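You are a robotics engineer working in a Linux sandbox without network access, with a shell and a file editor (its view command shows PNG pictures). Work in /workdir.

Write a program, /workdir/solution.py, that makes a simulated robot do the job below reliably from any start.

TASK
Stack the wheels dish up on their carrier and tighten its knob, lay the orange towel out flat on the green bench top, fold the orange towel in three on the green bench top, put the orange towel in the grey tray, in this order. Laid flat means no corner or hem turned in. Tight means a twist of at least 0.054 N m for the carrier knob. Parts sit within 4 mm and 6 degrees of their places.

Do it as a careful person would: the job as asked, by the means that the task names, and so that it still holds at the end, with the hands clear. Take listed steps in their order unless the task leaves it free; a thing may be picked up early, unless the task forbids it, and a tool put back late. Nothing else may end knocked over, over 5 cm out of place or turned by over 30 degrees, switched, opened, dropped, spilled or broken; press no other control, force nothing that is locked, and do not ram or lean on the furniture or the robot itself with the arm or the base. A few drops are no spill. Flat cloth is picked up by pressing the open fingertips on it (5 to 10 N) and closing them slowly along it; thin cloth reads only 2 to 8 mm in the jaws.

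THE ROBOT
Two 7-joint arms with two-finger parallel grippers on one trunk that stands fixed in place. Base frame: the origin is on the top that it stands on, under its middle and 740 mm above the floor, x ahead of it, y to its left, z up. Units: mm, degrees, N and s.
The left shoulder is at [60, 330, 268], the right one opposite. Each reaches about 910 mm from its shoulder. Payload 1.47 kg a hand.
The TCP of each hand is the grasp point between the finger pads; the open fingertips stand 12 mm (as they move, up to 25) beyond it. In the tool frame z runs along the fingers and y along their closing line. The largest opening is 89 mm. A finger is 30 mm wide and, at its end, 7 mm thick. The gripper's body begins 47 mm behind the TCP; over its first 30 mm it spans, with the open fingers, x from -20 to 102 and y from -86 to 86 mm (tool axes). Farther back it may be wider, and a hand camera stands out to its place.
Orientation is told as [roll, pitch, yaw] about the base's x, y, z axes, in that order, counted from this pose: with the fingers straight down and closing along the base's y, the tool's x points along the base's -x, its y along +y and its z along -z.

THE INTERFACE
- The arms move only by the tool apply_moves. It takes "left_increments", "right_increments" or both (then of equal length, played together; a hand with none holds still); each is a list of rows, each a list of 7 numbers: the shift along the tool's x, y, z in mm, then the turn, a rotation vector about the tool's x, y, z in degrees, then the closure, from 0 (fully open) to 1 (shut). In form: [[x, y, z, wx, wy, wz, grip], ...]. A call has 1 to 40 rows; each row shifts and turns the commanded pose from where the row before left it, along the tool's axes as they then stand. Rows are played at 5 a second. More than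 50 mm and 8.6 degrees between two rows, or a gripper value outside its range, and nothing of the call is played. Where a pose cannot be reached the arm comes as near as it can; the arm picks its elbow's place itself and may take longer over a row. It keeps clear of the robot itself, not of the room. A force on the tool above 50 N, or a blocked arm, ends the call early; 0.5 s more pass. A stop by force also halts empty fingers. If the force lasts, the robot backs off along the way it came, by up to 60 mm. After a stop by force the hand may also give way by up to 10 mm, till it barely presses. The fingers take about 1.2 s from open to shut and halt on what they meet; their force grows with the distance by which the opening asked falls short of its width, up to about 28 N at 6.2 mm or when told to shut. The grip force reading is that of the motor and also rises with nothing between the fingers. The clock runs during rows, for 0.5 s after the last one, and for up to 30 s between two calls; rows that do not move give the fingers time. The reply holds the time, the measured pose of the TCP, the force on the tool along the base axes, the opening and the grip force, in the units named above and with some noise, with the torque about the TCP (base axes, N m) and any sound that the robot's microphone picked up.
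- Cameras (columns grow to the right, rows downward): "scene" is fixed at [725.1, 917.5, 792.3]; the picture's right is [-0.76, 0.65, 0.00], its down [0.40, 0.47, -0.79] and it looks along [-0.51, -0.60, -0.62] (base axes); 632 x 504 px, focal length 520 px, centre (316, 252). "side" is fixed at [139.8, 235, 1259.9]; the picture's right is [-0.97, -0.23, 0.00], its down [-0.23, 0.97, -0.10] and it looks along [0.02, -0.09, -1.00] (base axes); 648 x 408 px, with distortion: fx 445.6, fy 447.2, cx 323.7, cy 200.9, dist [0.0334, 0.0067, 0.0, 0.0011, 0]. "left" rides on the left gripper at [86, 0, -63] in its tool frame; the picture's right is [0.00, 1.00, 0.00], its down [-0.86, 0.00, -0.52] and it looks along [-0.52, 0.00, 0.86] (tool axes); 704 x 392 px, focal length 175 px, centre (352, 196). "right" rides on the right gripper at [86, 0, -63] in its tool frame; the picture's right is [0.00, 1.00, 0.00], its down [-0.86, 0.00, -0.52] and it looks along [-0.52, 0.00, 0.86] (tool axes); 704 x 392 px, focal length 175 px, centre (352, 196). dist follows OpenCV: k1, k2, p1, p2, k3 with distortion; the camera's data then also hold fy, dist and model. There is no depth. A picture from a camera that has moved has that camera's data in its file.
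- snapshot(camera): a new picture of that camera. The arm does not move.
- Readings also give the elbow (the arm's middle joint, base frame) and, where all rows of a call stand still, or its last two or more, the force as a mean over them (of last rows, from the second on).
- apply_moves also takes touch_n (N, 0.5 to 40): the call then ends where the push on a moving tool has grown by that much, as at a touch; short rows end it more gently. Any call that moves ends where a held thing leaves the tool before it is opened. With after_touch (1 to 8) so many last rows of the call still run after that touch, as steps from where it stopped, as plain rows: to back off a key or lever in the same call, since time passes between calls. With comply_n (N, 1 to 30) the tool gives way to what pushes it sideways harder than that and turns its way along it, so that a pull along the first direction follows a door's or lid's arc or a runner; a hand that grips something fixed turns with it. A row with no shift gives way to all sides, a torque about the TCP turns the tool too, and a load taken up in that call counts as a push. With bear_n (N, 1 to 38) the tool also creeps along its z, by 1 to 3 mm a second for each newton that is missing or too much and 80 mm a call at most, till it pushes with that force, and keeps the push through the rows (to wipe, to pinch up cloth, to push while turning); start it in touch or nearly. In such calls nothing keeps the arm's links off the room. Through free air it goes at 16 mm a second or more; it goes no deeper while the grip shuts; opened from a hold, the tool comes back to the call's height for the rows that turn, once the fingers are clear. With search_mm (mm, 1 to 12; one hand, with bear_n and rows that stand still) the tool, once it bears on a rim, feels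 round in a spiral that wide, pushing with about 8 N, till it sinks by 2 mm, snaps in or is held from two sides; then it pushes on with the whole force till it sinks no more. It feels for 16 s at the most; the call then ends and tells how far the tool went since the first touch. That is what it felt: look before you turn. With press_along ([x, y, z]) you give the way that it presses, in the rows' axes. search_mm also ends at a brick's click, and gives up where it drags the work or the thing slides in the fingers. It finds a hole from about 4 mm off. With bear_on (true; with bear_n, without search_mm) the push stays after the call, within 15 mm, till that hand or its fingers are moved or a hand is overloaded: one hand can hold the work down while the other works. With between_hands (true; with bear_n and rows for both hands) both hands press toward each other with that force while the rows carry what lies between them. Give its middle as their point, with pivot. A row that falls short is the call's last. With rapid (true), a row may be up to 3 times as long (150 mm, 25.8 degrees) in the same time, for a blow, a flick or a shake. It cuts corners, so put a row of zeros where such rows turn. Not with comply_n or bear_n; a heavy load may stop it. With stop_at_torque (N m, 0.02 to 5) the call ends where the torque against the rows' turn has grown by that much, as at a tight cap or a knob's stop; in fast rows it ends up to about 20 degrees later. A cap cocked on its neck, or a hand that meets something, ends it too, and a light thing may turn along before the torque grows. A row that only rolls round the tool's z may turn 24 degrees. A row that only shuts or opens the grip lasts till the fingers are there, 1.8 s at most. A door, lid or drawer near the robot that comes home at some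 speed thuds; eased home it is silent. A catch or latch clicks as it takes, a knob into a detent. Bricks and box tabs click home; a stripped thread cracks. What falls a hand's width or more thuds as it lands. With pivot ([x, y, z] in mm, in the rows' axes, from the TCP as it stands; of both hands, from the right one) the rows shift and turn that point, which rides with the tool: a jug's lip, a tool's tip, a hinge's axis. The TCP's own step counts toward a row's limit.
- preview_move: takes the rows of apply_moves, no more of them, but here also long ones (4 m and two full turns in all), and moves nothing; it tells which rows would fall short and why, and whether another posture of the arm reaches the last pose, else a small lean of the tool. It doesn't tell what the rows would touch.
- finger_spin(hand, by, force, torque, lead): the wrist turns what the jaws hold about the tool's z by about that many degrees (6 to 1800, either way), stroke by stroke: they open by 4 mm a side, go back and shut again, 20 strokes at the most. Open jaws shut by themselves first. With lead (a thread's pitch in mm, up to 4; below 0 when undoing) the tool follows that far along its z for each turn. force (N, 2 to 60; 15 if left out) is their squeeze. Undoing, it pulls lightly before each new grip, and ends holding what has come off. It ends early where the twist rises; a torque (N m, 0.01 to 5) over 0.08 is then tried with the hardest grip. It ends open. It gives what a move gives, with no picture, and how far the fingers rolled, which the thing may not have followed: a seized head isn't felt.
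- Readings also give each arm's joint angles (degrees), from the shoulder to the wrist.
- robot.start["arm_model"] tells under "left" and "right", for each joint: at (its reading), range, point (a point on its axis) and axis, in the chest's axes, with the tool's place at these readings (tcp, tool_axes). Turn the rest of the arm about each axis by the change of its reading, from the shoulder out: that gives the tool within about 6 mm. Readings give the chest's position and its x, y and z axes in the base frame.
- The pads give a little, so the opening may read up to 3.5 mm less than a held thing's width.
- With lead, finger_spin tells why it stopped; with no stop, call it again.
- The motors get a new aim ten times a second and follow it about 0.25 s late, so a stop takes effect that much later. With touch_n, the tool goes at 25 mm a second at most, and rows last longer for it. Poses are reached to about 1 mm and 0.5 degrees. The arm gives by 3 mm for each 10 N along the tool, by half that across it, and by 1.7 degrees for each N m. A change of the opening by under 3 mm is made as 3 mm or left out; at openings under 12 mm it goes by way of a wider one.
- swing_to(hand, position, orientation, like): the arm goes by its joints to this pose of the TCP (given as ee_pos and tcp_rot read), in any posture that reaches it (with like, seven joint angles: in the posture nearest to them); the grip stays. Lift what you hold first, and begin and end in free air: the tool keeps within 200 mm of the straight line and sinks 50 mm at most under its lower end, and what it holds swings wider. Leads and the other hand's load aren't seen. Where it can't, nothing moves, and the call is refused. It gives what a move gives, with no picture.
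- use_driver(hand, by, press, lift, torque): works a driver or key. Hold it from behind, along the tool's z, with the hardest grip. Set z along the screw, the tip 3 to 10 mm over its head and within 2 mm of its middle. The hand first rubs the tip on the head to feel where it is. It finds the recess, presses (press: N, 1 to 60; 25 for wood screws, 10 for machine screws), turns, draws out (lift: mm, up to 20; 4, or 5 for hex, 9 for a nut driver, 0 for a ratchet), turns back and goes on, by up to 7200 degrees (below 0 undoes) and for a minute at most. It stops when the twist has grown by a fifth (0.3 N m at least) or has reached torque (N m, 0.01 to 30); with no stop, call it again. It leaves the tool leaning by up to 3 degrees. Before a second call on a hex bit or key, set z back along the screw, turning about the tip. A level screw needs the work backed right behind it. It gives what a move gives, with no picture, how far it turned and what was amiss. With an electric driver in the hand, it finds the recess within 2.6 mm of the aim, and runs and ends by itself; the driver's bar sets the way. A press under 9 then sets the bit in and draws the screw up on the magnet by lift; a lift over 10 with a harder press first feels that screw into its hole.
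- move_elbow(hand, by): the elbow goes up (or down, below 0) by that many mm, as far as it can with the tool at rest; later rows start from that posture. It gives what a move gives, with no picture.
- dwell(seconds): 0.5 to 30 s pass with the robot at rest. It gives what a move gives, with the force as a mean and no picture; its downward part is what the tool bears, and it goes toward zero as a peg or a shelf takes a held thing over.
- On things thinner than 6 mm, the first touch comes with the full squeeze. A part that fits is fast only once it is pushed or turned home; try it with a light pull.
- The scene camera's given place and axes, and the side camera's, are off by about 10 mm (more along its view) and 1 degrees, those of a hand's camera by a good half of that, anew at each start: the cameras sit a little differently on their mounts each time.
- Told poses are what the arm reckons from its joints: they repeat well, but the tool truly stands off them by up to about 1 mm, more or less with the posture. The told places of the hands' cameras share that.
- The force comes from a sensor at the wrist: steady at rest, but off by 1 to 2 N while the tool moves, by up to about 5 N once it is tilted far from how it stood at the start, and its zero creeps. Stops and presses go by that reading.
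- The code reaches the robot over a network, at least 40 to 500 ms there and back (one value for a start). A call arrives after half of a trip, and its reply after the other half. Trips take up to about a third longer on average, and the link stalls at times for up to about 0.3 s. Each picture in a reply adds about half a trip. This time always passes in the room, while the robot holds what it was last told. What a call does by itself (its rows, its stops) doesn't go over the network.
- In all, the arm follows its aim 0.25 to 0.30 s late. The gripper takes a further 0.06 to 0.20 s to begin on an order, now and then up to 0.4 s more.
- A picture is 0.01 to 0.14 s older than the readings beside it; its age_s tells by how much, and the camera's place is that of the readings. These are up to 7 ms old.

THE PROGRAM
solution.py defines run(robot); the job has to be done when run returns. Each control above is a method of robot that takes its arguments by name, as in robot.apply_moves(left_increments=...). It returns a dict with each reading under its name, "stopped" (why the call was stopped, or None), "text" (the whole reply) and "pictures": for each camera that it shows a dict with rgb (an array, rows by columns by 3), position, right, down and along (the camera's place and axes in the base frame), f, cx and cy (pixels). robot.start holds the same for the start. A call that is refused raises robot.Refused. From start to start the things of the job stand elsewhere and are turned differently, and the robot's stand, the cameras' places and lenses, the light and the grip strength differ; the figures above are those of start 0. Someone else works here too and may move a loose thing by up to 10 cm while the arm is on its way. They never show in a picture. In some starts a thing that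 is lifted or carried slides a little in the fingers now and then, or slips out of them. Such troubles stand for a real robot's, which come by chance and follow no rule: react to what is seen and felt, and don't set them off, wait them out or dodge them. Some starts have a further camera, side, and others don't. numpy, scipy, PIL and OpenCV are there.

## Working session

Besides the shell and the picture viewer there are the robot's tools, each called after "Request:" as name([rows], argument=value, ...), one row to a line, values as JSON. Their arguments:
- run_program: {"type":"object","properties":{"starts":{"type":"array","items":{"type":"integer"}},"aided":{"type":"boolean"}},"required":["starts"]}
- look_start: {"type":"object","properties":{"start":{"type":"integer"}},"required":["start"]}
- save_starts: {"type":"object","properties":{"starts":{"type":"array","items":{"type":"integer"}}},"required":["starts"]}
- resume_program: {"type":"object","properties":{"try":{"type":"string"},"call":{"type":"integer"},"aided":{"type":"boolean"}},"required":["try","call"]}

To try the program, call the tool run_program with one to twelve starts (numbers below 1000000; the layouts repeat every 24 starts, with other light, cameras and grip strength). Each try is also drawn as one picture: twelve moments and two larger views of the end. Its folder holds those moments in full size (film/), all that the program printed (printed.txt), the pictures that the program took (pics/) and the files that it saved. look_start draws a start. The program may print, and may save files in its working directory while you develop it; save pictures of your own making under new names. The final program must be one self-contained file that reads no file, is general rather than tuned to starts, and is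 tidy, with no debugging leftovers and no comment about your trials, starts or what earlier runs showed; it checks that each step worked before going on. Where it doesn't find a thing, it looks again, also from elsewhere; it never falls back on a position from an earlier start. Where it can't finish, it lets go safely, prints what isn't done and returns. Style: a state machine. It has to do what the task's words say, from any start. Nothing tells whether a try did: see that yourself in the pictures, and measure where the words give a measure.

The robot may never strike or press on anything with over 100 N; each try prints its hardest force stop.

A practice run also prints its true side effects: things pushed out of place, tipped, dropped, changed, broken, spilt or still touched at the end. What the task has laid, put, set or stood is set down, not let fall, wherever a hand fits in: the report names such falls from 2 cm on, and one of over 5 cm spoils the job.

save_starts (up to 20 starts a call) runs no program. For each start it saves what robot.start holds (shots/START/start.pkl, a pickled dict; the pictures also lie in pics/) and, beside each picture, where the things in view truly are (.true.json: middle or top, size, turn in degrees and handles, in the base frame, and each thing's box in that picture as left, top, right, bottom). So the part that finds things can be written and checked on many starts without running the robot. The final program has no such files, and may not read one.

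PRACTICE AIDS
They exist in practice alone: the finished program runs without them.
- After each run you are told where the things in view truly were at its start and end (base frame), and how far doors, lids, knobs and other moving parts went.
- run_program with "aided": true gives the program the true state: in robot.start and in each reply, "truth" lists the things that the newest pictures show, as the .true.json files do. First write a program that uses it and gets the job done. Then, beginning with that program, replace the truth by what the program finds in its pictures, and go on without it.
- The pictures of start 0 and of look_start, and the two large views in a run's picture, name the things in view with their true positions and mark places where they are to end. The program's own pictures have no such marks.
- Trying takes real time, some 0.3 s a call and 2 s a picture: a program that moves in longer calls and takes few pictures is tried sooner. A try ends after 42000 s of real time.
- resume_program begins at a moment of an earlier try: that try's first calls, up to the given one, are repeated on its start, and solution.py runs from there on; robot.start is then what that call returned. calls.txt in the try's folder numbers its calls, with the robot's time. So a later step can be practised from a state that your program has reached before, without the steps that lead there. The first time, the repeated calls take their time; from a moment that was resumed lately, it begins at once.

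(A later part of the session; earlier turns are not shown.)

Request:
run_program(starts=[7,97,98,99,100,102,110,113,101,107,108,115], aided=true)

```text
start 7: the program ran to its end; ended at 683 s after 331 calls; force stops 0; side effects: none; picture: runs/017_start7/film.png
truly, at the start (base frame, mm): wheel carrier middle [419.0, 278.0, 64.0], turned 156.0 degrees; dish wheel middle [319.0, 76.0, 13.0], turned 172.0 degrees; dish wheel middle [163.0, 77.0, 13.0], turned 6.0 degrees; dish wheel middle [258.0, 315.0, 13.0], turned -42.0 degrees; dish wheel middle [229.0, 216.0, 13.0], turned 127.0 degrees; carrier knob middle [441.0, 116.0, 9.0], turned 95.0 degrees; orange towel middle [344.0, -176.0, 13.0], its own corners [[296.0, -246.0, 1.0], [262.0, -158.0, 1.0], [496.0, -143.0, 4.0], [399.0, -209.0, 9.0]], 38% lying open; green bench top top [180.0, -120.0, 0.0], turned 90.0 degrees; grey tray top [315.0, -448.0, 4.0], turned 116.0 degrees; grey tray middle [315.0, -448.0, 13.0], turned 116.0 degrees
truly, at the end (base frame, mm): wheel carrier middle [419.0, 278.0, 64.0], turned 145.0 degrees; dish wheel middle [419.0, 279.0, 53.0], turned 164.0 degrees; dish wheel middle [419.0, 278.0, 79.0], turned -5.0 degrees; dish wheel middle [419.0, 278.0, 27.0], turned -53.0 degrees; dish wheel middle [419.0, 278.0, 105.0], turned 108.0 degrees; carrier knob middle [419.0, 278.0, 126.0], turned 154.0 degrees; orange towel middle [308.0, -449.0, 8.0], its own corners [[177.0, -427.0, 8.0], [421.0, -372.0, 22.0], [450.0, -462.0, 5.0], [214.0, -532.0, 7.0]], 34% lying open; green bench top top [180.0, -120.0, 0.0], turned 90.0 degrees; grey tray top [299.0, -451.0, 4.0], turned 116.0 degrees; grey tray middle [299.0, -451.0, 13.0], turned 116.0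 degrees

start 97: the program ran to its end; ended at 785 s after 322 calls; force stops 0; side effects: none; picture: runs/017_start97/film.png
truly, at the start (base frame, mm): wheel carrier middle [231.0, -99.0, 64.0], turned -47.0 degrees; dish wheel middle [333.0, 155.0, 13.0], turned 85.0 degrees; dish wheel middle [434.0, 123.0, 13.0], turned -82.0 degrees; dish wheel middle [215.0, 229.0, 13.0], turned -97.0 degrees; dish wheel middle [295.0, 25.0, 13.0], turned 66.0 degrees; carrier knob middle [103.0, 29.0, 9.0], turned -46.0 degrees; orange towel middle [263.0, -284.0, 16.0], its own corners [[250.0, -377.0, 1.0], [193.0, -308.0, 1.0], [409.0, -216.0, 1.0], [299.0, -373.0, 1.0]], 32% lying open; green bench top top [180.0, -220.0, 0.0], turned 90.0 degrees; grey tray top [206.0, -526.0, 4.0], turned 98.0 degrees; grey tray middle [206.0, -526.0, 13.0], turned 98.0 degrees
truly, at the end (base frame, mm): wheel carrier middle [231.0, -98.0, 64.0], turned -95.0 degrees; dish wheel middle [231.0, -98.0, 53.0], turned 38.0 degrees; dish wheel middle [231.0, -98.0, 79.0], turned -130.0 degrees; dish wheel middle [231.0, -98.0, 105.0], turned -144.0 degrees; dish wheel middle [231.0, -98.0, 27.0], turned 18.0 degrees; carrier knob middle [231.0, -98.0, 126.0], turned 101.0 degrees; orange towel middle [338.0, 114.0, 2.0], its own corners [[321.0, 323.0, 1.0], [148.0, 153.0, 15.0], [353.0, -86.0, 22.0], [489.0, 76.0, 3.0]], 95% lying open; green bench top top [180.0, -220.0, 0.0], turned 90.0 degrees; grey tray top [206.0, -526.0, 4.0], turned 98.0 degrees; grey tray middle [206.0, -526.0, 13.0], turned 98.0 degrees

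start 98: the program ran to its end; ended at 778 s after 349 calls; force stops 0; side effects: none; picture: runs/017_start98/film.png
truly, at the start (base frame, mm): wheel carrier middle [387.0, -47.0, 64.0], turned 82.0 degrees; dish wheel middle [108.0, -89.0, 13.0], turned -41.0 degrees; dish wheel middle [446.0, 171.0, 13.0], turned -5.0 degrees; dish wheel middle [130.0, 227.0, 13.0], turned -3.0 degrees; dish wheel middle [239.0, 14.0, 13.0], turned -43.0 degrees; carrier knob middle [147.0, 54.0, 9.0], turned 6.0 degrees; orange towel middle [294.0, -280.0, 18.0], its own corners [[284.0, -377.0, 1.0], [204.0, -323.0, 1.0], [411.0, -152.0, 1.0], [433.0, -330.0, 1.0]], 37% lying open; green bench top top [180.0, -220.0, 0.0], turned 90.0 degrees; grey tray top [219.0, -614.0, 4.0], turned 71.0 degrees; grey tray middle [219.0, -614.0, 13.0], turned 71.0 degrees
truly, at the end (base frame, mm): wheel carrier middle [389.0, -47.0, 64.0], turned -142.0 degrees; dish wheel middle [389.0, -46.0, 79.0], turned 95.0 degrees; dish wheel middle [389.0, -46.0, 53.0], turned 130.0 degrees; dish wheel middle [389.0, -46.0, 105.0], turned -95.0 degrees; dish wheel middle [388.0, -47.0, 27.0], turned 59.0 degrees; carrier knob middle [389.0, -47.0, 126.0], turned 59.0 degrees; orange towel middle [225.0, 168.0, 13.0], its own corners [[296.0, 99.0, 18.0], [197.0, 243.0, 36.0], [129.0, 219.0, 14.0], [305.0, 97.0, 2.0]], 23% lying open; green bench top top [180.0, -220.0, 0.0], turned 90.0 degrees; grey tray top [219.0, -614.0, 4.0], turned 71.0 degrees; grey tray middle [219.0, -614.0, 13.0], turned 71.0 degrees

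start 99: the program ran to its end; ended at 515 s after 253 calls; force stops 0; side effects: none; picture: runs/017_start99/film.png
truly, at the start (base frame, mm): wheel carrier middle [136.0, 75.0, 64.0], turned 125.0 degrees; dish wheel middle [290.0, -54.0, 13.0], turned -165.0 degrees; dish wheel middle [440.0, 162.0, 13.0], turned 128.0 degrees; dish wheel middle [336.0, 91.0, 13.0], turned -127.0 degrees; dish wheel middle [218.0, 235.0, 13.0], turned -35.0 degrees; carrier knob middle [103.0, -84.0, 9.0], turned 60.0 degrees; orange towel middle [332.0, -292.0, 14.0], its own corners [[269.0, -350.0, 1.0], [234.0, -283.0, 1.0], [490.0, -277.0, 3.0], [382.0, -424.0, 1.0]], 42% lying open; green bench top top [180.0, -220.0, 0.0], turned 90.0 degrees; grey tray top [286.0, -557.0, 4.0], turned 69.0 degrees; grey tray middle [286.0, -557.0, 13.0], turned 69.0 degrees
truly, at the end (base frame, mm): wheel carrier middle [136.0, 76.0, 64.0], turned 105.0 degrees; dish wheel middle [136.0, 76.0, 79.0], turned -166.0 degrees; dish wheel middle [135.0, 76.0, 105.0], turned 110.0 degrees; dish wheel middle [136.0, 77.0, 53.0], turned -156.0 degrees; dish wheel middle [135.0, 75.0, 27.0], turned -45.0 degrees; carrier knob middle [136.0, 76.0, 126.0], turned -160.0 degrees; orange towel middle [266.0, -566.0, 7.0], its own corners [[367.0, -664.0, 15.0], [131.0, -574.0, 10.0], [167.0, -471.0, 6.0], [407.0, -561.0, 5.0]], 34% lying open; green bench top top [180.0, -220.0, 0.0], turned 90.0 degrees; grey tray top [286.0, -557.0, 4.0], turned 69.0 degrees; grey tray middle [286.0, -557.0, 13.0], turned 69.0 degrees

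start 100: the program ran to its end; ended at 296 s after 195 calls; force stops 1, the hardest at 50 N; side effects: none; picture: runs/017_start100/film.png
truly, at the start (base frame, mm): wheel carrier middle [255.0, -54.0, 64.0], turned 163.0 degrees; dish wheel middle [375.0, -88.0, 13.0], turned 176.0 degrees; dish wheel middle [414.0, 238.0, 13.0], turned 67.0 degrees; dish wheel middle [114.0, -20.0, 13.0], turned 115.0 degrees; dish wheel middle [382.0, 45.0, 13.0], turned 124.0 degrees; carrier knob middle [497.0, 39.0, 9.0], turned 114.0 degrees; orange towel middle [309.0, -283.0, 18.0], its own corners [[263.0, -345.0, 1.0], [210.0, -261.0, 1.0], [409.0, -270.0, 1.0], [319.0, -315.0, 6.0]], 30% lying open; green bench top top [180.0, -220.0, 0.0], turned 90.0 degrees; grey tray top [194.0, -545.0, 4.0], turned 95.0 degrees; grey tray middle [194.0, -545.0, 13.0], turned 95.0 degrees
truly, at the end (base frame, mm): wheel carrier middle [252.0, -52.0, 64.0], turned 155.0 degrees; dish wheel middle [252.0, -52.0, 27.0], turned 167.0 degrees; dish wheel middle [252.0, -51.0, 79.0], turned 58.0 degrees; dish wheel middle [252.0, -52.0, 105.0], turned 111.0 degrees; dish wheel middle [252.0, -52.0, 53.0], turned 115.0 degrees; carrier knob middle [-146.0, 111.0, 13.0], turned 3.0 degrees; orange towel middle [309.0, -283.0, 18.0], its own corners [[263.0, -345.0, 1.0], [210.0, -261.0, 1.0], [409.0, -270.0, 1.0], [319.0, -315.0, 6.0]], 30% lying open; green bench top top [180.0, -220.0, 0.0], turned 90.0 degrees; grey tray top [194.0, -545.0, 4.0], turned 95.0 degrees; grey tray middle [194.0, -545.0, 13.0], turned 95.0 degrees

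start 102: the program ran to its end; ended at 552 s after 276 calls; force stops 1, the hardest at 64 N; side effects: none; picture: runs/017_start102/film.png
truly, at the start (base frame, mm): wheel carrier middle [316.0, -64.0, 64.0], turned 119.0 degrees; dish wheel middle [203.0, -95.0, 13.0], turned -18.0 degrees; dish wheel middle [483.0, 16.0, 13.0], turned -170.0 degrees; dish wheel middle [454.0, 152.0, 13.0], turned 39.0 degrees; dish wheel middle [293.0, 79.0, 13.0], turned 39.0 degrees; carrier knob middle [249.0, 165.0, 9.0], turned -73.0 degrees; orange towel middle [316.0, -301.0, 17.0], its own corners [[248.0, -391.0, 1.0], [211.0, -280.0, 1.0], [451.0, -271.0, 3.0], [395.0, -421.0, 1.0]], 40% lying open; green bench top top [180.0, -220.0, 0.0], turned 90.0 degrees; grey tray top [223.0, -555.0, 4.0], turned 104.0 degrees; grey tray middle [223.0, -555.0, 13.0], turned 104.0 degrees
truly, at the end (base frame, mm): wheel carrier middle [317.0, -60.0, 64.0], turned 100.0 degrees; dish wheel middle [317.0, -60.0, 27.0], turned -40.0 degrees; dish wheel middle [316.0, -60.0, 79.0], turned 171.0 degrees; dish wheel middle [316.0, -60.0, 105.0], turned 20.0 degrees; dish wheel middle [316.0, -59.0, 53.0], turned -10.0 degrees; carrier knob middle [317.0, -60.0, 126.0], turned 166.0 degrees; orange towel middle [224.0, -554.0, 8.0], its own corners [[92.0, -543.0, 26.0], [310.0, -456.0, 8.0], [364.0, -558.0, 5.0], [127.0, -642.0, 5.0]], 34% lying open; green bench top top [180.0, -220.0, 0.0], turned 90.0 degrees; grey tray top [223.0, -555.0, 4.0], turned 104.0 degrees; grey tray middle [223.0, -555.0, 13.0], turned 104.0 degrees

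start 110: the program ran to its end; ended at 615 s after 299 calls; force stops 0; side effects: none; picture: runs/017_start110/film.png
truly, at the start (base frame, mm): wheel carrier middle [204.0, -80.0, 64.0], turned 125.0 degrees; dish wheel middle [389.0, 33.0, 13.0], turned -143.0 degrees; dish wheel middle [485.0, 49.0, 13.0], turned 61.0 degrees; dish wheel middle [103.0, 46.0, 13.0], turned 128.0 degrees; dish wheel middle [202.0, 193.0, 13.0], turned 82.0 degrees; carrier knob middle [350.0, 205.0, 9.0], turned 18.0 degrees; orange towel middle [266.0, -286.0, 15.0], its own corners [[221.0, -344.0, 1.0], [170.0, -252.0, 1.0], [435.0, -252.0, 1.0], [299.0, -427.0, 1.0]], 42% lying open; green bench top top [180.0, -220.0, 0.0], turned 90.0 degrees; grey tray top [302.0, -621.0, 4.0], turned 63.0 degrees; grey tray middle [302.0, -621.0, 13.0], turned 63.0 degrees
truly, at the end (base frame, mm): wheel carrier middle [203.0, -79.0, 64.0], turned 114.0 degrees; dish wheel middle [203.0, -79.0, 27.0], turned -135.0 degrees; dish wheel middle [203.0, -79.0, 79.0], turned 49.0 degrees; dish wheel middle [204.0, -79.0, 105.0], turned 116.0 degrees; dish wheel middle [203.0, -79.0, 53.0], turned 70.0 degrees; carrier knob middle [203.0, -79.0, 126.0], turned 90.0 degrees; orange towel middle [297.0, -609.0, 9.0], its own corners [[219.0, -504.0, 8.0], [428.0, -639.0, 10.0], [363.0, -732.0, 5.0], [176.0, -584.0, 5.0]], 32% lying open; green bench top top [180.0, -220.0, 0.0], turned 90.0 degrees; grey tray top [301.0, -620.0, 4.0], turned 63.0 degrees; grey tray middle [301.0, -620.0, 13.0], turned 63.0 degrees

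start 113: the program ran to its end; ended at 718 s after 313 calls; force stops 0; side effects: none; picture: runs/017_start113/film.png
truly, at the start (base frame, mm): wheel carrier middle [243.0, 199.0, 64.0], turned -69.0 degrees; dish wheel middle [124.0, 443.0, 13.0], turned 173.0 degrees; dish wheel middle [435.0, 227.0, 13.0], turned 37.0 degrees; dish wheel middle [260.0, 397.0, 13.0], turned 84.0 degrees; dish wheel middle [351.0, 328.0, 13.0], turned 2.0 degrees; carrier knob middle [138.0, 192.0, 9.0], turned -94.0 degrees; orange towel middle [278.0, -47.0, 19.0], its own corners [[225.0, -120.0, 1.0], [178.0, -27.0, 1.0], [440.0, -18.0, 1.0], [314.0, -175.0, 30.0]], 35% lying open; green bench top top [180.0, -20.0, 0.0], turned 90.0 degrees; grey tray top [329.0, -264.0, 4.0], turned 96.0 degrees; grey tray middle [329.0, -264.0, 13.0], turned 96.0 degrees
truly, at the end (base frame, mm): wheel carrier middle [240.0, 202.0, 64.0], turned -76.0 degrees; dish wheel middle [240.0, 202.0, 105.0], turned 125.0 degrees; dish wheel middle [240.0, 203.0, 53.0], turned 31.0 degrees; dish wheel middle [240.0, 202.0, 79.0], turned -7.0 degrees; dish wheel middle [240.0, 202.0, 27.0], turned 22.0 degrees; carrier knob middle [240.0, 202.0, 126.0], turned 65.0 degrees; orange towel middle [298.0, -289.0, 8.0], its own corners [[435.0, -324.0, 8.0], [185.0, -357.0, 13.0], [168.0, -253.0, 8.0], [402.0, -211.0, 5.0]], 33% lying open; green bench top top [180.0, -20.0, 0.0], turned 90.0 degrees; grey tray top [301.0, -278.0, 4.0], turned 96.0 degrees; grey tray middle [301.0, -278.0, 13.0], turned 96.0 degrees

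start 101: the program ran to its end; ended at 790 s after 347 calls; force stops 0; side effects: none; picture: runs/017_start101/film.png
truly, at the start (base frame, mm): wheel carrier middle [421.0, 409.0, 64.0], turned -72.0 degrees; dish wheel middle [337.0, 256.0, 13.0], turned 129.0 degrees; dish wheel middle [221.0, 279.0, 13.0], turned 64.0 degrees; dish wheel middle [182.0, 510.0, 13.0], turned 72.0 degrees; dish wheel middle [312.0, 375.0, 13.0], turned -167.0 degrees; carrier knob middle [88.0, 449.0, 9.0], turned -161.0 degrees; orange towel middle [314.0, 24.0, 16.0], its own corners [[259.0, -72.0, 1.0], [225.0, 41.0, 1.0], [433.0, 25.0, 2.0], [372.0, -93.0, 12.0]], 36% lying open; green bench top top [180.0, 80.0, 0.0], turned 90.0 degrees; grey tray top [326.0, -213.0, 4.0], turned 78.0 degrees; grey tray middle [326.0, -213.0, 13.0], turned 78.0 degrees
truly, at the end (base frame, mm): wheel carrier middle [419.0, 410.0, 64.0], turned -86.0 degrees; dish wheel middle [418.0, 410.0, 27.0], turned 114.0 degrees; dish wheel middle [420.0, 410.0, 105.0], turned 51.0 degrees; dish wheel middle [420.0, 410.0, 79.0], turned 58.0 degrees; dish wheel middle [420.0, 410.0, 53.0], turned 179.0 degrees; carrier knob middle [419.0, 410.0, 126.0], turned -79.0 degrees; orange towel middle [289.0, 182.0, 10.0], its own corners [[360.0, 289.0, 6.0], [347.0, 210.0, 9.0], [203.0, 6.0, 15.0], [178.0, 163.0, 1.0]], 45% lying open; green bench top top [180.0, 80.0, 0.0], turned 90.0 degrees; grey tray top [326.0, -213.0, 4.0], turned 78.0 degrees

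start 107: the program ran to its end; ended at 501 s after 330 calls; force stops 0; side effects: none; picture: runs/017_start107/film.png
truly, at the start (base frame, mm): wheel carrier middle [249.0, 117.0, 64.0], turned 16.0 degrees; dish wheel middle [402.0, -63.0, 13.0], turned -66.0 degrees; dish wheel middle [501.0, -50.0, 13.0], turned -68.0 degrees; dish wheel middle [407.0, 137.0, 13.0], turned -153.0 degrees; dish wheel middle [153.0, -79.0, 13.0], turned -120.0 degrees; carrier knob middle [401.0, 17.0, 9.0], turned 52.0 degrees; orange towel middle [350.0, -311.0, 13.0], its own corners [[299.0, -372.0, 1.0], [263.0, -274.0, 1.0], [523.0, -273.0, 1.0], [393.0, -444.0, 1.0]], 44% lying open; green bench top top [180.0, -220.0, 0.0], turned 90.0 degrees; grey tray top [220.0, -606.0, 4.0], turned 68.0 degrees; grey tray middle [220.0, -606.0, 13.0], turned 68.0 degrees
truly, at the end (base frame, mm): wheel carrier middle [257.0, 128.0, 64.0], turned 3.0 degrees; dish wheel middle [257.0, 127.0, 79.0], turned -87.0 degrees; dish wheel middle [257.0, 127.0, 105.0], turned -89.0 degrees; dish wheel middle [257.0, 127.0, 27.0], turned -173.0 degrees; dish wheel middle [257.0, 127.0, 53.0], turned -46.0 degrees; carrier knob middle [258.0, 128.0, 125.0], turned -66.0 degrees; orange towel middle [350.0, -311.0, 13.0], its own corners [[299.0, -372.0, 1.0], [263.0, -274.0, 1.0], [523.0, -273.0, 1.0], [393.0, -444.0, 1.0]], 44% lying open; green bench top top [180.0, -220.0, 0.0], turned 90.0 degrees; grey tray top [220.0, -606.0, 4.0], turned 68.0 degrees; grey tray middle [220.0, -606.0, 13.0], turned 68.0 degrees

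start 108: the program ran to its end; ended at 608 s after 291 calls; force stops 0; side effects: none; picture: runs/017_start108/film.png
truly, at the start (base frame, mm): wheel carrier middle [103.0, -188.0, 64.0], turned 147.0 degrees; dish wheel middle [487.0, 12.0, 13.0], turned 143.0 degrees; dish wheel middle [351.0, 277.0, 13.0], turned 60.0 degrees; dish wheel middle [467.0, 114.0, 13.0], turned 1.0 degrees; dish wheel middle [203.0, 97.0, 13.0], turned -126.0 degrees; carrier knob middle [321.0, -97.0, 9.0], turned -14.0 degrees; orange towel middle [350.0, -281.0, 14.0], its own corners [[249.0, -380.0, 1.0], [257.0, -306.0, 1.0], [497.0, -196.0, 1.0], [455.0, -385.0, 1.0]], 43% lying open; green bench top top [180.0, -220.0, 0.0], turned 90.0 degrees; grey tray top [204.0, -606.0, 4.0], turned 105.0 degrees; grey tray middle [204.0, -606.0, 13.0], turned 105.0 degrees
truly, at the end (base frame, mm): wheel carrier middle [104.0, -187.0, 64.0], turned 149.0 degrees; dish wheel middle [104.0, -187.0, 53.0], turned 178.0 degrees; dish wheel middle [104.0, -187.0, 105.0], turned 62.0 degrees; dish wheel middle [105.0, -187.0, 79.0], turned 14.0 degrees; dish wheel middle [104.0, -187.0, 27.0], turned 17.0 degrees; carrier knob middle [104.0, -187.0, 126.0], turned 11.0 degrees; orange towel middle [186.0, -622.0, 9.0], its own corners [[64.0, -631.0, 14.0], [268.0, -515.0, 13.0], [324.0, -623.0, 5.0], [91.0, -719.0, 5.0]], 34% lying open; green bench top top [180.0, -220.0, 0.0], turned 90.0 degrees; grey tray top [204.0, -607.0, 4.0], turned 105.0 degrees; grey tray middle [204.0, -607.0, 13.0], turned 105.0 degrees

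start 115: the program ran to its end; ended at 710 s after 342 calls; force stops 0; side effects: none; picture: runs/017_start115/film.png
truly, at the start (base frame, mm): wheel carrier middle [271.0, 59.0, 64.0], turned 132.0 degrees; dish wheel middle [511.0, 117.0, 13.0], turned 156.0 degrees; dish wheel middle [313.0, 324.0, 13.0], turned 135.0 degrees; dish wheel middle [115.0, 223.0, 13.0], turned 29.0 degrees; dish wheel middle [400.0, 27.0, 13.0], turned 126.0 degrees; carrier knob middle [215.0, 162.0, 9.0], turned -162.0 degrees; orange towel middle [361.0, -149.0, 16.0], its own corners [[301.0, -225.0, 1.0], [275.0, -125.0, 1.0], [490.0, -141.0, 2.0], [407.0, -275.0, 1.0]], 40% lying open; green bench top top [180.0, -120.0, 0.0], turned 90.0 degrees; grey tray top [245.0, -521.0, 4.0], turned 95.0 degrees; grey tray middle [245.0, -521.0, 13.0], turned 95.0 degrees
truly, at the end (base frame, mm): wheel carrier middle [271.0, 59.0, 64.0], turned 132.0 degrees; dish wheel middle [272.0, 59.0, 53.0], turned 152.0 degrees; dish wheel middle [271.0, 59.0, 79.0], turned -78.0 degrees; dish wheel middle [271.0, 59.0, 105.0], turned 29.0 degrees; dish wheel middle [271.0, 59.0, 27.0], turned 125.0 degrees; carrier knob middle [271.0, 59.0, 125.0], turned -107.0 degrees; orange towel middle [360.0, -149.0, 16.0], its own corners [[297.0, -226.0, 1.0], [276.0, -122.0, 1.0], [490.0, -141.0, 2.0], [407.0, -275.0, 1.0]], 41% lying open; green bench top top [180.0, -120.0, 0.0], turned 90.0 degrees; grey tray top [245.0, -521.0, 4.0], turned 95.0 degrees; grey tray middle [245.0, -521.0, 13.0], turned 95.0 degrees
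```

```bash
cd /workdir; python3 dev/tale.py 017 7 97 98 99 100 102 110 113 101 107 108 115 | cut -c1-900
```

```text
7 {BRING_OVER_ROD: stopped in row 4 (left hand): the held thing left the } @354.7 37 |#188 s216 72 |#203 {LIFT_TOWEL: stopped in row 3 (right hand): the held thing left the too} 73 |#221 s244 91 (14) d45 93 (8) d45 95 (9) d45 97 (-1) FOLD#288 32 260x117 SC#299 w5.2 32 258x119 SC#311 w6.1 w6.1 STOW#320 269x129 35 {The job is done.}
97 @302.6 31 |#149 s227 81 |#169 s235 72 |#183 s225 96 (3) d45 98 (-4) FOLD#212 33 261x117 SC#222 w6.8 w6.5 STOW#233 {STOW_TOWEL: there is no room for the elbow} 18 149x136 |#264 onemiss 18 |#274 s352 52 |#296 s228 88 (82) d45 {Not done: lay the towel out flat, fold the towel in three, put the tow}
98 {BRING_OVER_ROD: stopped in row 11 (right hand): the held thing left th} {BRING_OVER_ROD: stopped in row 10 (right hand): the held thing left th} @398.9 36 |#190 s203 {LAY_TOWEL: there is no room for the elbow} 25 |#230 s352 {LAY_TOWEL: there is no room for the elbow} 31 |#261 one s0 42 |#279 40 |#285 s112 67 |#301 s130 {LAY_TOWEL: there is no room for the elbow} 23 |#339 22 {Not done: lay the towel out flat, fold the towel in three, put the tow}
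99 @245.7 42 |#151 s187 79 |#166 s222 97 (-2) d45 {SMOOTH_TOWEL: an arm fell short} 95 (-2) d45 97 (-5) FOLD#219 32 262x119 SC#229 w7.7 w5.3 STOW#239 262x125 34 {The job is done.}
100 {START_KNOB: the knob came off the rod} {PICK_PART: there is no clear way for the arm} {PICK_PART: there is no clear way for the arm} {CHECK_CARRIER: the knob is not in view} {PICK_PART: the knob is not where it was} {SURVEY: an arm fell short} {SURVEY: there is no clear way for the arm} {SURVEY: there is no clear way for the arm} {SURVEY: there is no clear way for the arm} {SURVEY: there is no clear way for the arm} {SURVEY: there is no clear way for the arm} {SURVEY: there is no clear way for the arm} {SURVEY: there is no clear way for the arm} {The arms are not parked: there is no clear way for the arm} {Not done: tighten the knob, lay the towel out flat, fold the towel in }
102 @317.9 39 |#178 s220 96 (2) d40 96 (1) d40 97 (-1) FOLD#237 33 262x119 SC#252 w6.4 w6.4 STOW#264 264x128 33 {The job is done.}
110 @232.8 41 |#138 s211 95 (6) d10 |#166 s225 90 (11) d40 97 (3) d10 |#203 s228 95 (8) d10 |#221 s218 90 (14) d45 98 (-1) FOLD#260 31 255x115 SC#270 w5.2 30 255x114 SC#281 w6.8 w6.8 STOW#288 249x120 30 {The job is done.}
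113 {BRING_OVER_ROD: stopped in row 5 (right hand): the held thing left the} {BRING_OVER_ROD: there is no room for the elbow} @447.4 35 |#205 {LIFT_TOWEL: the towel slipped out} s0 35 |#224 s172 95 (2) d45 97 (-2) FOLD#280 33 258x118 SC#290 w7.6 w7.3 STOW#302 261x125 33 {The job is done.}
101 {SET_ASIDE: stopped in row 21 (left hand): the held thing left the tool} @293.1 37 |#163 s180 84 |#181 s227 95 (10) d45 96 (41) d45 98 (-3) FOLD#228 33 260x118 SC#238 w6.6 w6.3 STOW#248 {STOW_TOWEL: an arm fell short} 18 170x137 |#264 s163 24 |#289 one s0 35 |#299 miss 34 |#309 s120 37 |#335 one s0 {Not done: lay the towel out flat, fold the towel in three, put the tow}
107 {PICK_PART: the wheel is not where it was} {START_KNOB: the knob came off the rod} {START_KNOB: the knob came off the rod} {CHECK_CARRIER: no loose wheel is in view} {CHECK_CARRIER: no loose wheel is in view} {CHECK_CARRIER: no loose wheel is in view} {CHECK_CARRIER: no loose wheel is in view} {CHECK_CARRIER: no loose wheel is in view} {CHECK_CARRIER: no loose wheel is in view} {CHECK_CARRIER: no loose wheel is in view} {PICK_PART: the wheel is not where it was} {CHECK_CARRIER: no loose wheel is in view} {CHECK_CARRIER: no loose wheel is in view} {Not done: stack the wheels, tighten the knob, lay the towel out flat, }
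108 @331.3 42 |#191 s199 68 |#211 s183 78 |#225 s222 97 (2) d45 98 (-3) FOLD#257 33 262x118 SC#267 w7.2 w6.3 STOW#280 261x133 34 {The job is done.}
115 {BRING_OVER_ROD: stopped in row 5 (left hand): the held thing left the } {START_KNOB: the knob came off the rod} {CHECK_CARRIER: no loose wheel is in view} {START_KNOB: the knob came off the rod} {START_KNOB: the knob came off the rod} {CHECK_CARRIER: no loose wheel is in view} {CHECK_CARRIER: no loose wheel is in view} {CHECK_CARRIER: no loose wheel is in view} {CHECK_CARRIER: no loose wheel is in view} {CHECK_CARRIER: no loose wheel is in view} {CHECK_CARRIER: no loose wheel is in view} {CHECK_CARRIER: no loose wheel is in view} {CHECK_CARRIER: no loose wheel is in view} {Not done: stack the wheels, tighten the knob, lay the towel out flat, }
```

```bash
cd /workdir; for s in 107 115 100; do echo == $s; grep -n "KNOB\|slid" runs/017_start$s/log.txt | tail -22 | cut -c1-110; done; cat dev/spin.py
```

```text
== 107
5:DEV slid nan [nan nan]
15:DEV slid 0.22179640196782854 [351.60842256 258.72119914]
21:DEV slid 0.29750862338007594 [350.96677928 260.57601351]
26:DEV slid 0.1772435573546438 [351.61934682 255.74730022]
31:DEV slid 0.17840742967627074 [351.64164538 258.05940918]
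36:DEV slid 0.7277228748505267 [351.18827404 244.17694335]
37:DEV START_KNOB 151 228.5 4 [255.41130772 121.85876503]
38:START_KNOB: the knob came off the rod
44:DEV slid 0.8121442061804968 [351.78385664 241.52378687]
45:DEV START_KNOB 180 274.2 4 [255.61166161 121.74611393]
46:START_KNOB: the knob came off the rod
== 115
5:DEV slid 0.4901013235394151 [352.96318342 276.79221781]
10:DEV slid 1.0130875916591098 [353.39513962 274.28671574]
21:DEV slid 7.087284554161603 [352.73955996 270.37013421]
26:DEV slid 1.7844036539529922 [349.27911395 274.15478011]
32:DEV slid 0.009627714089013795 [358.89649441 272.24644908]
37:DEV slid 0.4859735292866761 [356.84976526 251.85028691]
38:DEV START_KNOB 144 294.8 4 [273.92978447  59.37629574]
39:START_KNOB: the knob came off the rod
50:DEV slid 1.440780838819431 [356.46704331 257.29033271]
51:DEV START_KNOB 188 380.1 4 [273.73278787  59.94825674]
52:START_KNOB: the knob came off the rod
58:DEV slid 0.2357158131609549 [358.41694352 252.27751938]
59:DEV START_KNOB 225 445.1 4 [273.44237374  59.41540522]
60:START_KNOB: the knob came off the rod
64:DEV TIGHTEN_KNOB 244 482.6 4 [273.1575578   60.16303712]
== 100
5:DEV slid 0.28348654790312267 [350.48222052 268.91481197]
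10:DEV slid 0.7117608325319499 [351.39647521 267.93508305]
15:DEV slid 0.1545938211393406 [350.56177493 264.26533013]
20:DEV slid 0.4589678088140839 [350.87310883 265.77769644]
25:DEV slid 0.5246395188191586 [350.53942707 249.81384756]
26:DEV START_KNOB 102 156.9 4 [252.17613831 -51.95001296]
27:START_KNOB: the knob came off the rod
import sys; sys.path.insert(0,'/workdir/dev')
from devlib import *
for f in sorted(glob.glob(f'/workdir/runs/{sys.argv[1]}_start*/calls.json')):
    run=os.path.dirname(f); C=calls(run); last=None; out=[]
    for c in C:
        r=c['r']; t=[t for t in r.get('truth',[]) if t['name']=='wheel carrier' and 'centre' in t]
        if t:
            now=(t[0]['centre'][:2],t[0].get('yaw',0))
            if last is None or np.hypot(*np.subtract(now[0],last[0]))>2 or abs(now[1]-last[1])>2: out.append(f"#{c['n']} {now}")
            last=now
        if c['name']=='finger_spin':
            out.append(f"\n   SPIN#{c['n']} tq={c['kw'].get('torque')} rolled {r.get('fingers rolled')} {(r['stopped'] or '')[:200]}")
    if any('SPIN' in o for o in out): print(os.path.basename(run),' '.join(out)[:650])
```

```bash
cd /workdir; python3 dev/spin.py 017 2>&1 | cut -c1-250 | head -40
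```

```text
017_start101 #0 ([421.0, 409.0], -72.0) #158 ([419.0, 410.0], -86.0) 
   SPIN#158 tq=0.08 rolled 62.0 the twist at the wrist rose to the torque asked for
017_start102 #0 ([316.0, -64.0], 119.0) #46 ([317.0, -61.0], 120.0) #173 ([317.0, -60.0], 100.0) 
   SPIN#173 tq=0.08 rolled 63.0 the twist at the wrist rose to the torque asked for
017_start108 #0 ([103.0, -188.0], 147.0) 
   SPIN#184 tq=0.08 rolled 61.0 the twist at the wrist rose to the torque asked for
017_start110 #0 ([204.0, -80.0], 125.0) #133 ([203.0, -79.0], 114.0) 
   SPIN#133 tq=0.08 rolled 62.0 the twist at the wrist rose to the torque asked for
017_start113 #0 ([243.0, 199.0], -69.0) #149 ([237.0, 202.0], -65.0) #151 ([241.0, 202.0], -64.0) #200 ([240.0, 202.0], -76.0) 
   SPIN#200 tq=0.08 rolled 62.0 the twist at the wrist rose to the torque asked for
017_start115 #0 ([271.0, 59.0], 132.0) 
   SPIN#249 tq=0.08 rolled 900.0 
017_start7 #0 ([419.0, 278.0], 156.0) #183 ([419.0, 278.0], 145.0) 
   SPIN#183 tq=0.08 rolled 63.0 the twist at the wrist rose to the torque asked for
017_start97 #0 ([231.0, -99.0], -47.0) #121 ([232.0, -100.0], -57.0) #125 ([230.0, -99.0], -67.0) #129 ([233.0, -100.0], -80.0) #130 ([234.0, -102.0], -81.0) #133 ([231.0, -100.0], -89.0) #144 ([231.0, -98.0], -95.0) 
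   SPIN#144 tq=0.08 rolled 366.0 the twist at the wrist rose to the torque asked for
017_start98 #0 ([387.0, -47.0], 82.0) #185 ([389.0, -47.0], -142.0) 
   SPIN#185 tq=0.08 rolled 582.0 the twist at the wrist rose to the torque asked for
017_start99 #0 ([136.0, 75.0], 125.0) #123 ([137.0, 77.0], 117.0) #146 ([136.0, 76.0], 105.0) 
   SPIN#146 tq=0.08 rolled 63.0 the twist at the wrist rose to the torque asked for
```

```bash
cd /workdir; python3 dev/show.py 017_start100 98 112 lrt | cut -c1-250; echo; python3 dev/show.py 017_start107 149 160 lrt | cut -c1-250;  echo; python3 dev/show.py 017_start107 178 192 lrt | cut -c1-250
```

```text
98 t=151 apply_ left=3 |l [498.7 37.0 80.1] [0 0 139] w30.0 F[0.2 -0.1 0.0] Tz-0.01 g22  
99 t=155 apply_ left=16 rapid=True |l [252.8 -52.9 180.3] [0 0 139] w30.0 F[0.2 -0.6 -0.2] Tz-0.01 g22  
100 snap camera=left [('carrier', '[252 -52 64]', 0, 155.0), ('h wheel', '[252 -52 27]', 0, 167.0), ('h wheel', '[252 -51 79]', 0, 58.0), ('h wheel', '[252 -52 105]', 0, 111.0), ('h wheel', '[252 -51 53]', 0, 115.0), ('er knob', '[252 -52 160]', 0, 1
101 t=156 apply_ left=2 |l [253.3 -53.3 162.3] [-0 0 139] w30.0 F[0.4 -0.3 -0.1] Tz0.0 g22  
102 t=157 apply_ left=1 |l [252.6 -52.2 160.8] [0 0 139] w30.0 F[0.5 0.0 0.2] Tz0.01 g22  
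103 t=159 apply_ left=6 rapid=True |l [253.4 -51.9 160.7] [0 0 -89] w30.0 F[0.6 -0.1 -0.1] Tz0.0 g22  
104 t=161 apply_ left=9 touch_n=3.0 |l [253.0 -52.2 156.4] [0 0 -89] w30.0 F[0.5 -0.2 0.1] Tz0.0 g22 stopped in row 6 (left hand): the force on the tool changed by as much 
105 t=164 apply_ left=14 rapid=True stop_at_torque=0.16 |l [251.9 -52.3 156.1] [-0 0 -34] w30.0 F[-2.2 1.0 3.7] Tz0.0 g22  
106 t=166 apply_ left=1 |l [252.1 -52.2 156.1] [-0 0 -34] w43.9 F[0.7 -0.7 0.3] Tz-0.01 g0  heard: thud
107 t=169 apply_ left=14 rapid=True |l [252.8 -52.5 155.6] [0 0 -88] w43.9 F[0.6 -0.1 0.2] Tz0.0 g0  
108 t=171 apply_ left=1 |l [253.0 -52.4 155.6] [0 0 -88] w0.0 F[0.6 -0.1 0.1] Tz0.0 g18  
109 t=173 apply_ left=3 |l [252.6 -52.2 195.1] [0 0 -88] w51.2 F[0.1 -0.5 0.0] Tz0.01 g0  
110 t=174 dwell seconds=1.0 |l [252.7 -52.3 195.1] [0 0 -88] w51.2 F[0.3 -0.5 0.0] Tz0.0 g0 |r [360.1 -638.9 239.7] [-0 0 134] w88.8 F[0.1 0.3 0.1] Tz0.0 g0  
111 t=176 apply_ left=2 |l [252.7 -52.3 195.1] [0 0 -88] w75.1 F[0.1 -0.4 0.1] Tz-0.01 g0  
112 t=178 apply_ right=2 |r [358.8 -639.6 239.7] [-0 0 134] w88.8 F[0.1 0.1 0.0] Tz0.0 g0  

149 t=227 apply_ right=16 rapid=True |r [256.7 121.4 180.1] [-0 0 -128] w30.0 F[-0.1 0.2 -0.1] Tz-0.01 g21  
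150 snap camera=right [('carrier', '[255 121 64]', 0, 16.0), ('h wheel', '[255 121 79]', 0, -66.0), ('h wheel', '[255 120 105]', 0, -68.0), ('h wheel', '[254 121 27]', 0, -153.0), ('h wheel', '[255 121 53]', 0, -25.0), ('er knob', '[256 120 160]', 0,
151 t=228 apply_ right=2 |r [256.1 122.2 161.6] [-0 0 -128] w30.0 F[-0.4 0.2 0.0] Tz0.0 g22  
152 t=231 apply_ right=8 rapid=True |r [256.0 122.0 161.3] [0 -0 40] w30.0 F[0.1 0.2 0.0] Tz-0.01 g21  
153 t=233 apply_ right=9 touch_n=3.0 |r [256.2 122.2 155.9] [0 -0 40] w30.0 F[-0.3 -0.1 1.0] Tz-0.01 g21 stopped in row 7 (right hand): the force on the tool changed by as muc 
154 t=236 apply_ right=14 rapid=True stop_at_torque=0.16 |r [255.5 121.4 155.0] [0 0 94] w30.0 F[-0.3 -1.8 2.2] Tz-0.02 g21  
155 t=237 apply_ right=1 |r [255.9 122.5 154.8] [0 0 94] w44.0 F[-0.3 -0.1 -0.1] Tz-0.01 g0  heard: thud
156 t=241 apply_ right=14 rapid=True |r [256.1 122.2 154.4] [-0 0 40] w44.0 F[-0.2 -0.1 0.1] Tz-0.02 g0  
157 t=242 apply_ right=1 |r [256.1 122.3 154.5] [-0 0 40] w0.0 F[0.0 0.0 0.0] Tz-0.02 g16  
158 t=244 apply_ right=3 |r [255.9 122.0 194.0] [-0 0 40] w50.8 F[-0.5 0.2 0.2] Tz0.0 g0  
159 t=246 dwell seconds=1.0 |l [356.8 639.3 240.2] [0 0 -134] w88.8 F[-0.1 0.1 -0.3] Tz0.01 g0 |r [255.9 122.1 194.2] [-0 0 40] w50.8 F[-0.3 -0.1 0.0] Tz0.0 g0  
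160 t=247 apply_ left=2 |l [356.8 639.3 240.2] [0 0 -134] w88.8 F[0.0 -0.2 -0.2] Tz0.01 g0  

178 t=273 apply_ right=10 rapid=True |r [256.3 121.9 179.5] [0 0 -136] w29.3 F[0.1 0.2 0.2] Tz-0.01 g21  
179 snap camera=right [('carrier', '[255 121 64]', 0, 16.0), ('h wheel', '[255 121 79]', 0, -66.0), ('h wheel', '[255 121 105]', 0, -68.0), ('h wheel', '[255 121 27]', 0, -153.0), ('h wheel', '[255 121 53]', 0, -25.0), ('er knob', '[253 117 159]', 18
180 t=274 apply_ right=2 |r [256.5 121.7 160.5] [0 0 -136] w29.3 F[-0.4 -0.1 -0.2] Tz0.0 g21  
181 t=276 apply_ right=8 rapid=True |r [256.0 122.3 160.7] [-0 0 38] w29.3 F[-0.2 -0.1 0.7] Tz0.0 g20  
182 t=278 apply_ right=9 touch_n=3.0 |r [256.4 122.2 156.6] [-0 0 38] w29.3 F[-0.2 0.1 0.6] Tz-0.02 g21 stopped in row 5 (right hand): the force on the tool changed by as muc 
183 t=281 apply_ right=14 rapid=True stop_at_torque=0.16 |r [255.9 122.5 156.7] [0 0 92] w29.3 F[-0.8 -0.9 2.7] Tz-0.01 g21  
184 t=282 apply_ right=1 |r [255.7 122.3 155.4] [0 0 92] w44.4 F[-0.5 -0.1 0.7] Tz-0.01 g0  
185 t=286 apply_ right=14 rapid=True |r [256.2 121.8 155.8] [-0 0 38] w44.4 F[-0.3 0.1 0.1] Tz0.0 g0  
186 t=287 apply_ right=1 |r [254.4 123.5 156.6] [0 0 39] w29.3 F[-2.5 1.0 2.7] Tz-0.01 g21  
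187 t=292 apply_ right=14 rapid=True stop_at_torque=0.16 |r [255.3 124.7 156.9] [0 -0 92] w29.3 F[-2.8 3.4 4.7] Tz0.02 g20  
188 t=294 apply_ right=1 |r [255.4 124.8 156.8] [0 -0 92] w44.0 F[-0.5 0.3 0.5] Tz0.01 g0  
189 t=297 apply_ right=14 rapid=True |r [255.9 122.4 153.6] [-0 -0 38] w44.0 F[0.0 -0.1 0.0] Tz-0.02 g0  
190 t=299 apply_ right=1 |r [254.7 123.7 154.4] [-0 -0 38] w17.6 F[-1.7 2.3 0.8] Tz0.01 g21  
191 t=301 apply_ right=3 |r [256.4 122.2 193.6] [-0 0 38] w50.8 F[-0.1 -0.2 0.3] Tz0.0 g0  
192 t=302 dwell seconds=1.0 |l [357.8 639.1 240.2] [0 0 -134] w88.8 F[-0.6 -0.3 -0.3] Tz0.0 g0 |r [256.3 122.4 193.8] [-0 0 38] w50.8 F[0.1 -0.1 0.5] Tz-0.01 g0  
```

```bash
cd /workdir; python3 dev/show.py 017_start98 152 188 lr | cut -c1-200
```

```text
152 t=257 apply_ right=3 |r [147.5 53.9 79.0] [0 0 153] w30.0 F[0.2 0.4 0.1] Tz0.01 g28  
153 t=260 apply_ right=13 rapid=True |r [387.5 -47.2 179.7] [0 0 153] w30.0 F[0.4 -0.2 0.9] Tz0.02 g28  
154 snap camera=right  
155 t=261 apply_ right=2 |r [387.8 -46.9 161.0] [0 0 153] w30.0 F[0.8 -0.2 0.8] Tz0.03 g28  
156 t=264 apply_ right=10 rapid=True |r [388.1 -46.9 161.4] [-0 -0 15] w30.0 F[0.4 0.1 0.0] Tz0.01 g28  
157 t=266 apply_ right=9 touch_n=3.0 |r [388.5 -46.4 153.6] [-0 -0 14] w30.0 F[0.6 -0.6 0.4] Tz0.01 g28 stopped in row 8 (right hand): the force on the tool changed by as muc 
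158 t=270 apply_ right=14 rapid=True stop_at_torque=0.16 |r [387.8 -46.8 151.8] [-0 0 69] w29.6 F[0.8 -0.2 1.0] Tz0.02 g28  
159 t=271 apply_ right=1 |r [387.7 -46.7 151.8] [-0 0 69] w43.7 F[0.5 -0.3 0.7] Tz0.02 g0  
160 t=275 apply_ right=14 rapid=True |r [388.6 -47.3 151.5] [-0 -0 15] w43.7 F[0.2 0.1 0.5] Tz0.01 g0  
161 t=276 apply_ right=1 |r [388.5 -46.7 152.5] [-0 -0 15] w30.0 F[0.0 2.5 0.7] Tz0.03 g28  
162 t=280 apply_ right=14 rapid=True stop_at_torque=0.16 |r [388.3 -46.4 151.8] [-0 0 69] w30.0 F[-0.6 0.3 3.1] Tz0.03 g28  
163 t=281 apply_ right=1 |r [388.1 -47.2 150.8] [0 0 69] w44.1 F[0.9 -0.3 0.8] Tz0.02 g0  
164 t=284 apply_ right=14 rapid=True |r [388.4 -47.3 150.5] [-0 -0 15] w44.1 F[0.9 -0.4 0.4] Tz0.01 g0  
165 t=286 apply_ right=1 |r [388.1 -46.5 150.8] [-0 -0 15] w29.6 F[0.4 0.8 0.3] Tz0.02 g28  
166 t=289 apply_ right=14 rapid=True stop_at_torque=0.16 |r [388.4 -46.4 149.6] [0 0 69] w29.6 F[0.0 0.9 0.9] Tz0.04 g28  
167 t=291 apply_ right=1 |r [388.5 -46.4 149.6] [0 0 69] w44.5 F[0.6 -0.2 0.9] Tz0.03 g0  
168 t=294 apply_ right=14 rapid=True |r [388.2 -46.8 149.2] [-0 -0 15] w44.5 F[0.4 0.3 0.2] Tz0.02 g0  
169 t=296 apply_ right=1 |r [388.2 -46.5 149.2] [-0 -0 15] w28.9 F[0.0 1.2 0.4] Tz0.02 g28  
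170 t=299 apply_ right=14 rapid=True stop_at_torque=0.16 |r [388.2 -46.6 148.0] [-0 -0 69] w29.3 F[0.5 -0.4 0.3] Tz0.03 g28  
171 t=301 apply_ right=1 |r [388.2 -46.6 148.0] [-0 -0 69] w44.1 F[0.4 -0.1 0.1] Tz0.01 g0  
172 t=304 apply_ right=14 rapid=True |r [388.3 -46.9 147.5] [-0 -0 15] w44.1 F[0.5 0.2 0.8] Tz0.02 g0  
173 t=306 apply_ right=1 |r [388.2 -46.7 147.7] [-0 -0 15] w29.6 F[0.1 2.0 0.8] Tz0.03 g28  
174 t=309 apply_ right=14 rapid=True stop_at_torque=0.16 |r [388.2 -46.7 146.9] [0 0 69] w29.6 F[0.4 -0.3 0.4] Tz0.02 g28  
175 t=310 apply_ right=1 |r [388.2 -46.7 146.9] [0 0 69] w44.5 F[0.3 -0.3 0.2] Tz0.03 g0  
176 t=314 apply_ right=14 rapid=True |r [388.7 -46.9 147.6] [-0 -0 15] w44.5 F[0.5 -0.2 0.4] Tz0.01 g0  
177 t=315 apply_ right=1 |r [388.5 -46.7 147.5] [-0 -0 15] w30.0 F[0.6 -0.4 0.8] Tz0.01 g28  
178 t=319 apply_ right=14 rapid=True stop_at_torque=0.16 |r [388.5 -46.4 146.7] [0 0 69] w30.0 F[0.6 0.3 0.5] Tz0.02 g28  
179 t=320 apply_ right=1 |r [388.5 -46.4 146.6] [0 0 69] w43.7 F[0.9 -0.1 0.4] Tz0.01 g0  
180 t=324 apply_ right=14 rapid=True |r [388.2 -46.9 147.4] [-0 -0 15] w43.7 F[0.3 -0.3 0.1] Tz0.03 g0  
181 t=325 apply_ right=1 |r [388.1 -46.7 148.2] [-0 -0 15] w30.0 F[1.3 0.5 0.4] Tz0.02 g28  
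182 t=328 apply_ right=11 rapid=True stop_at_torque=0.16 |r [388.4 -46.9 147.6] [0 0 122] w30.0 F[0.3 -1.1 3.1] Tz0.03 g28  
183 t=330 apply_ right=1 |r [388.2 -47.2 147.0] [0 0 123] w44.1 F[0.8 -0.3 0.5] Tz0.02 g0  
184 t=331 apply_ right=5 rapid=True |r [388.4 -46.9 148.0] [0 0 -138] w44.1 F[1.1 0.2 0.3] Tz0.02 g0  
185 t=396 finger hand=right by=900 force=15 torque=0.08 lead=1.25 |l [358.9 639.5 240.1] [-0 0 -134] w88.9 F[-0.2 0.1 0.0] Tz0.0 g0 |r [388.3 -46.8 145.7] [-0 -0 -18] w44.5 F[0.7 -0.5 0.7] Tz0.02 g0 t
186 t=398 apply_ right=3 |r [388.0 -46.8 185.9] [-0 -0 -18] w51.3 F[1.0 -0.4 0.3] Tz0.02 g0  
187 t=399 apply_ right=2 rapid=True |r [389.3 -46.3 205.2] [0 0 -19] w51.3 F[1.1 -0.3 0.4] Tz0.01 g0  
188 snap camera=right  
```

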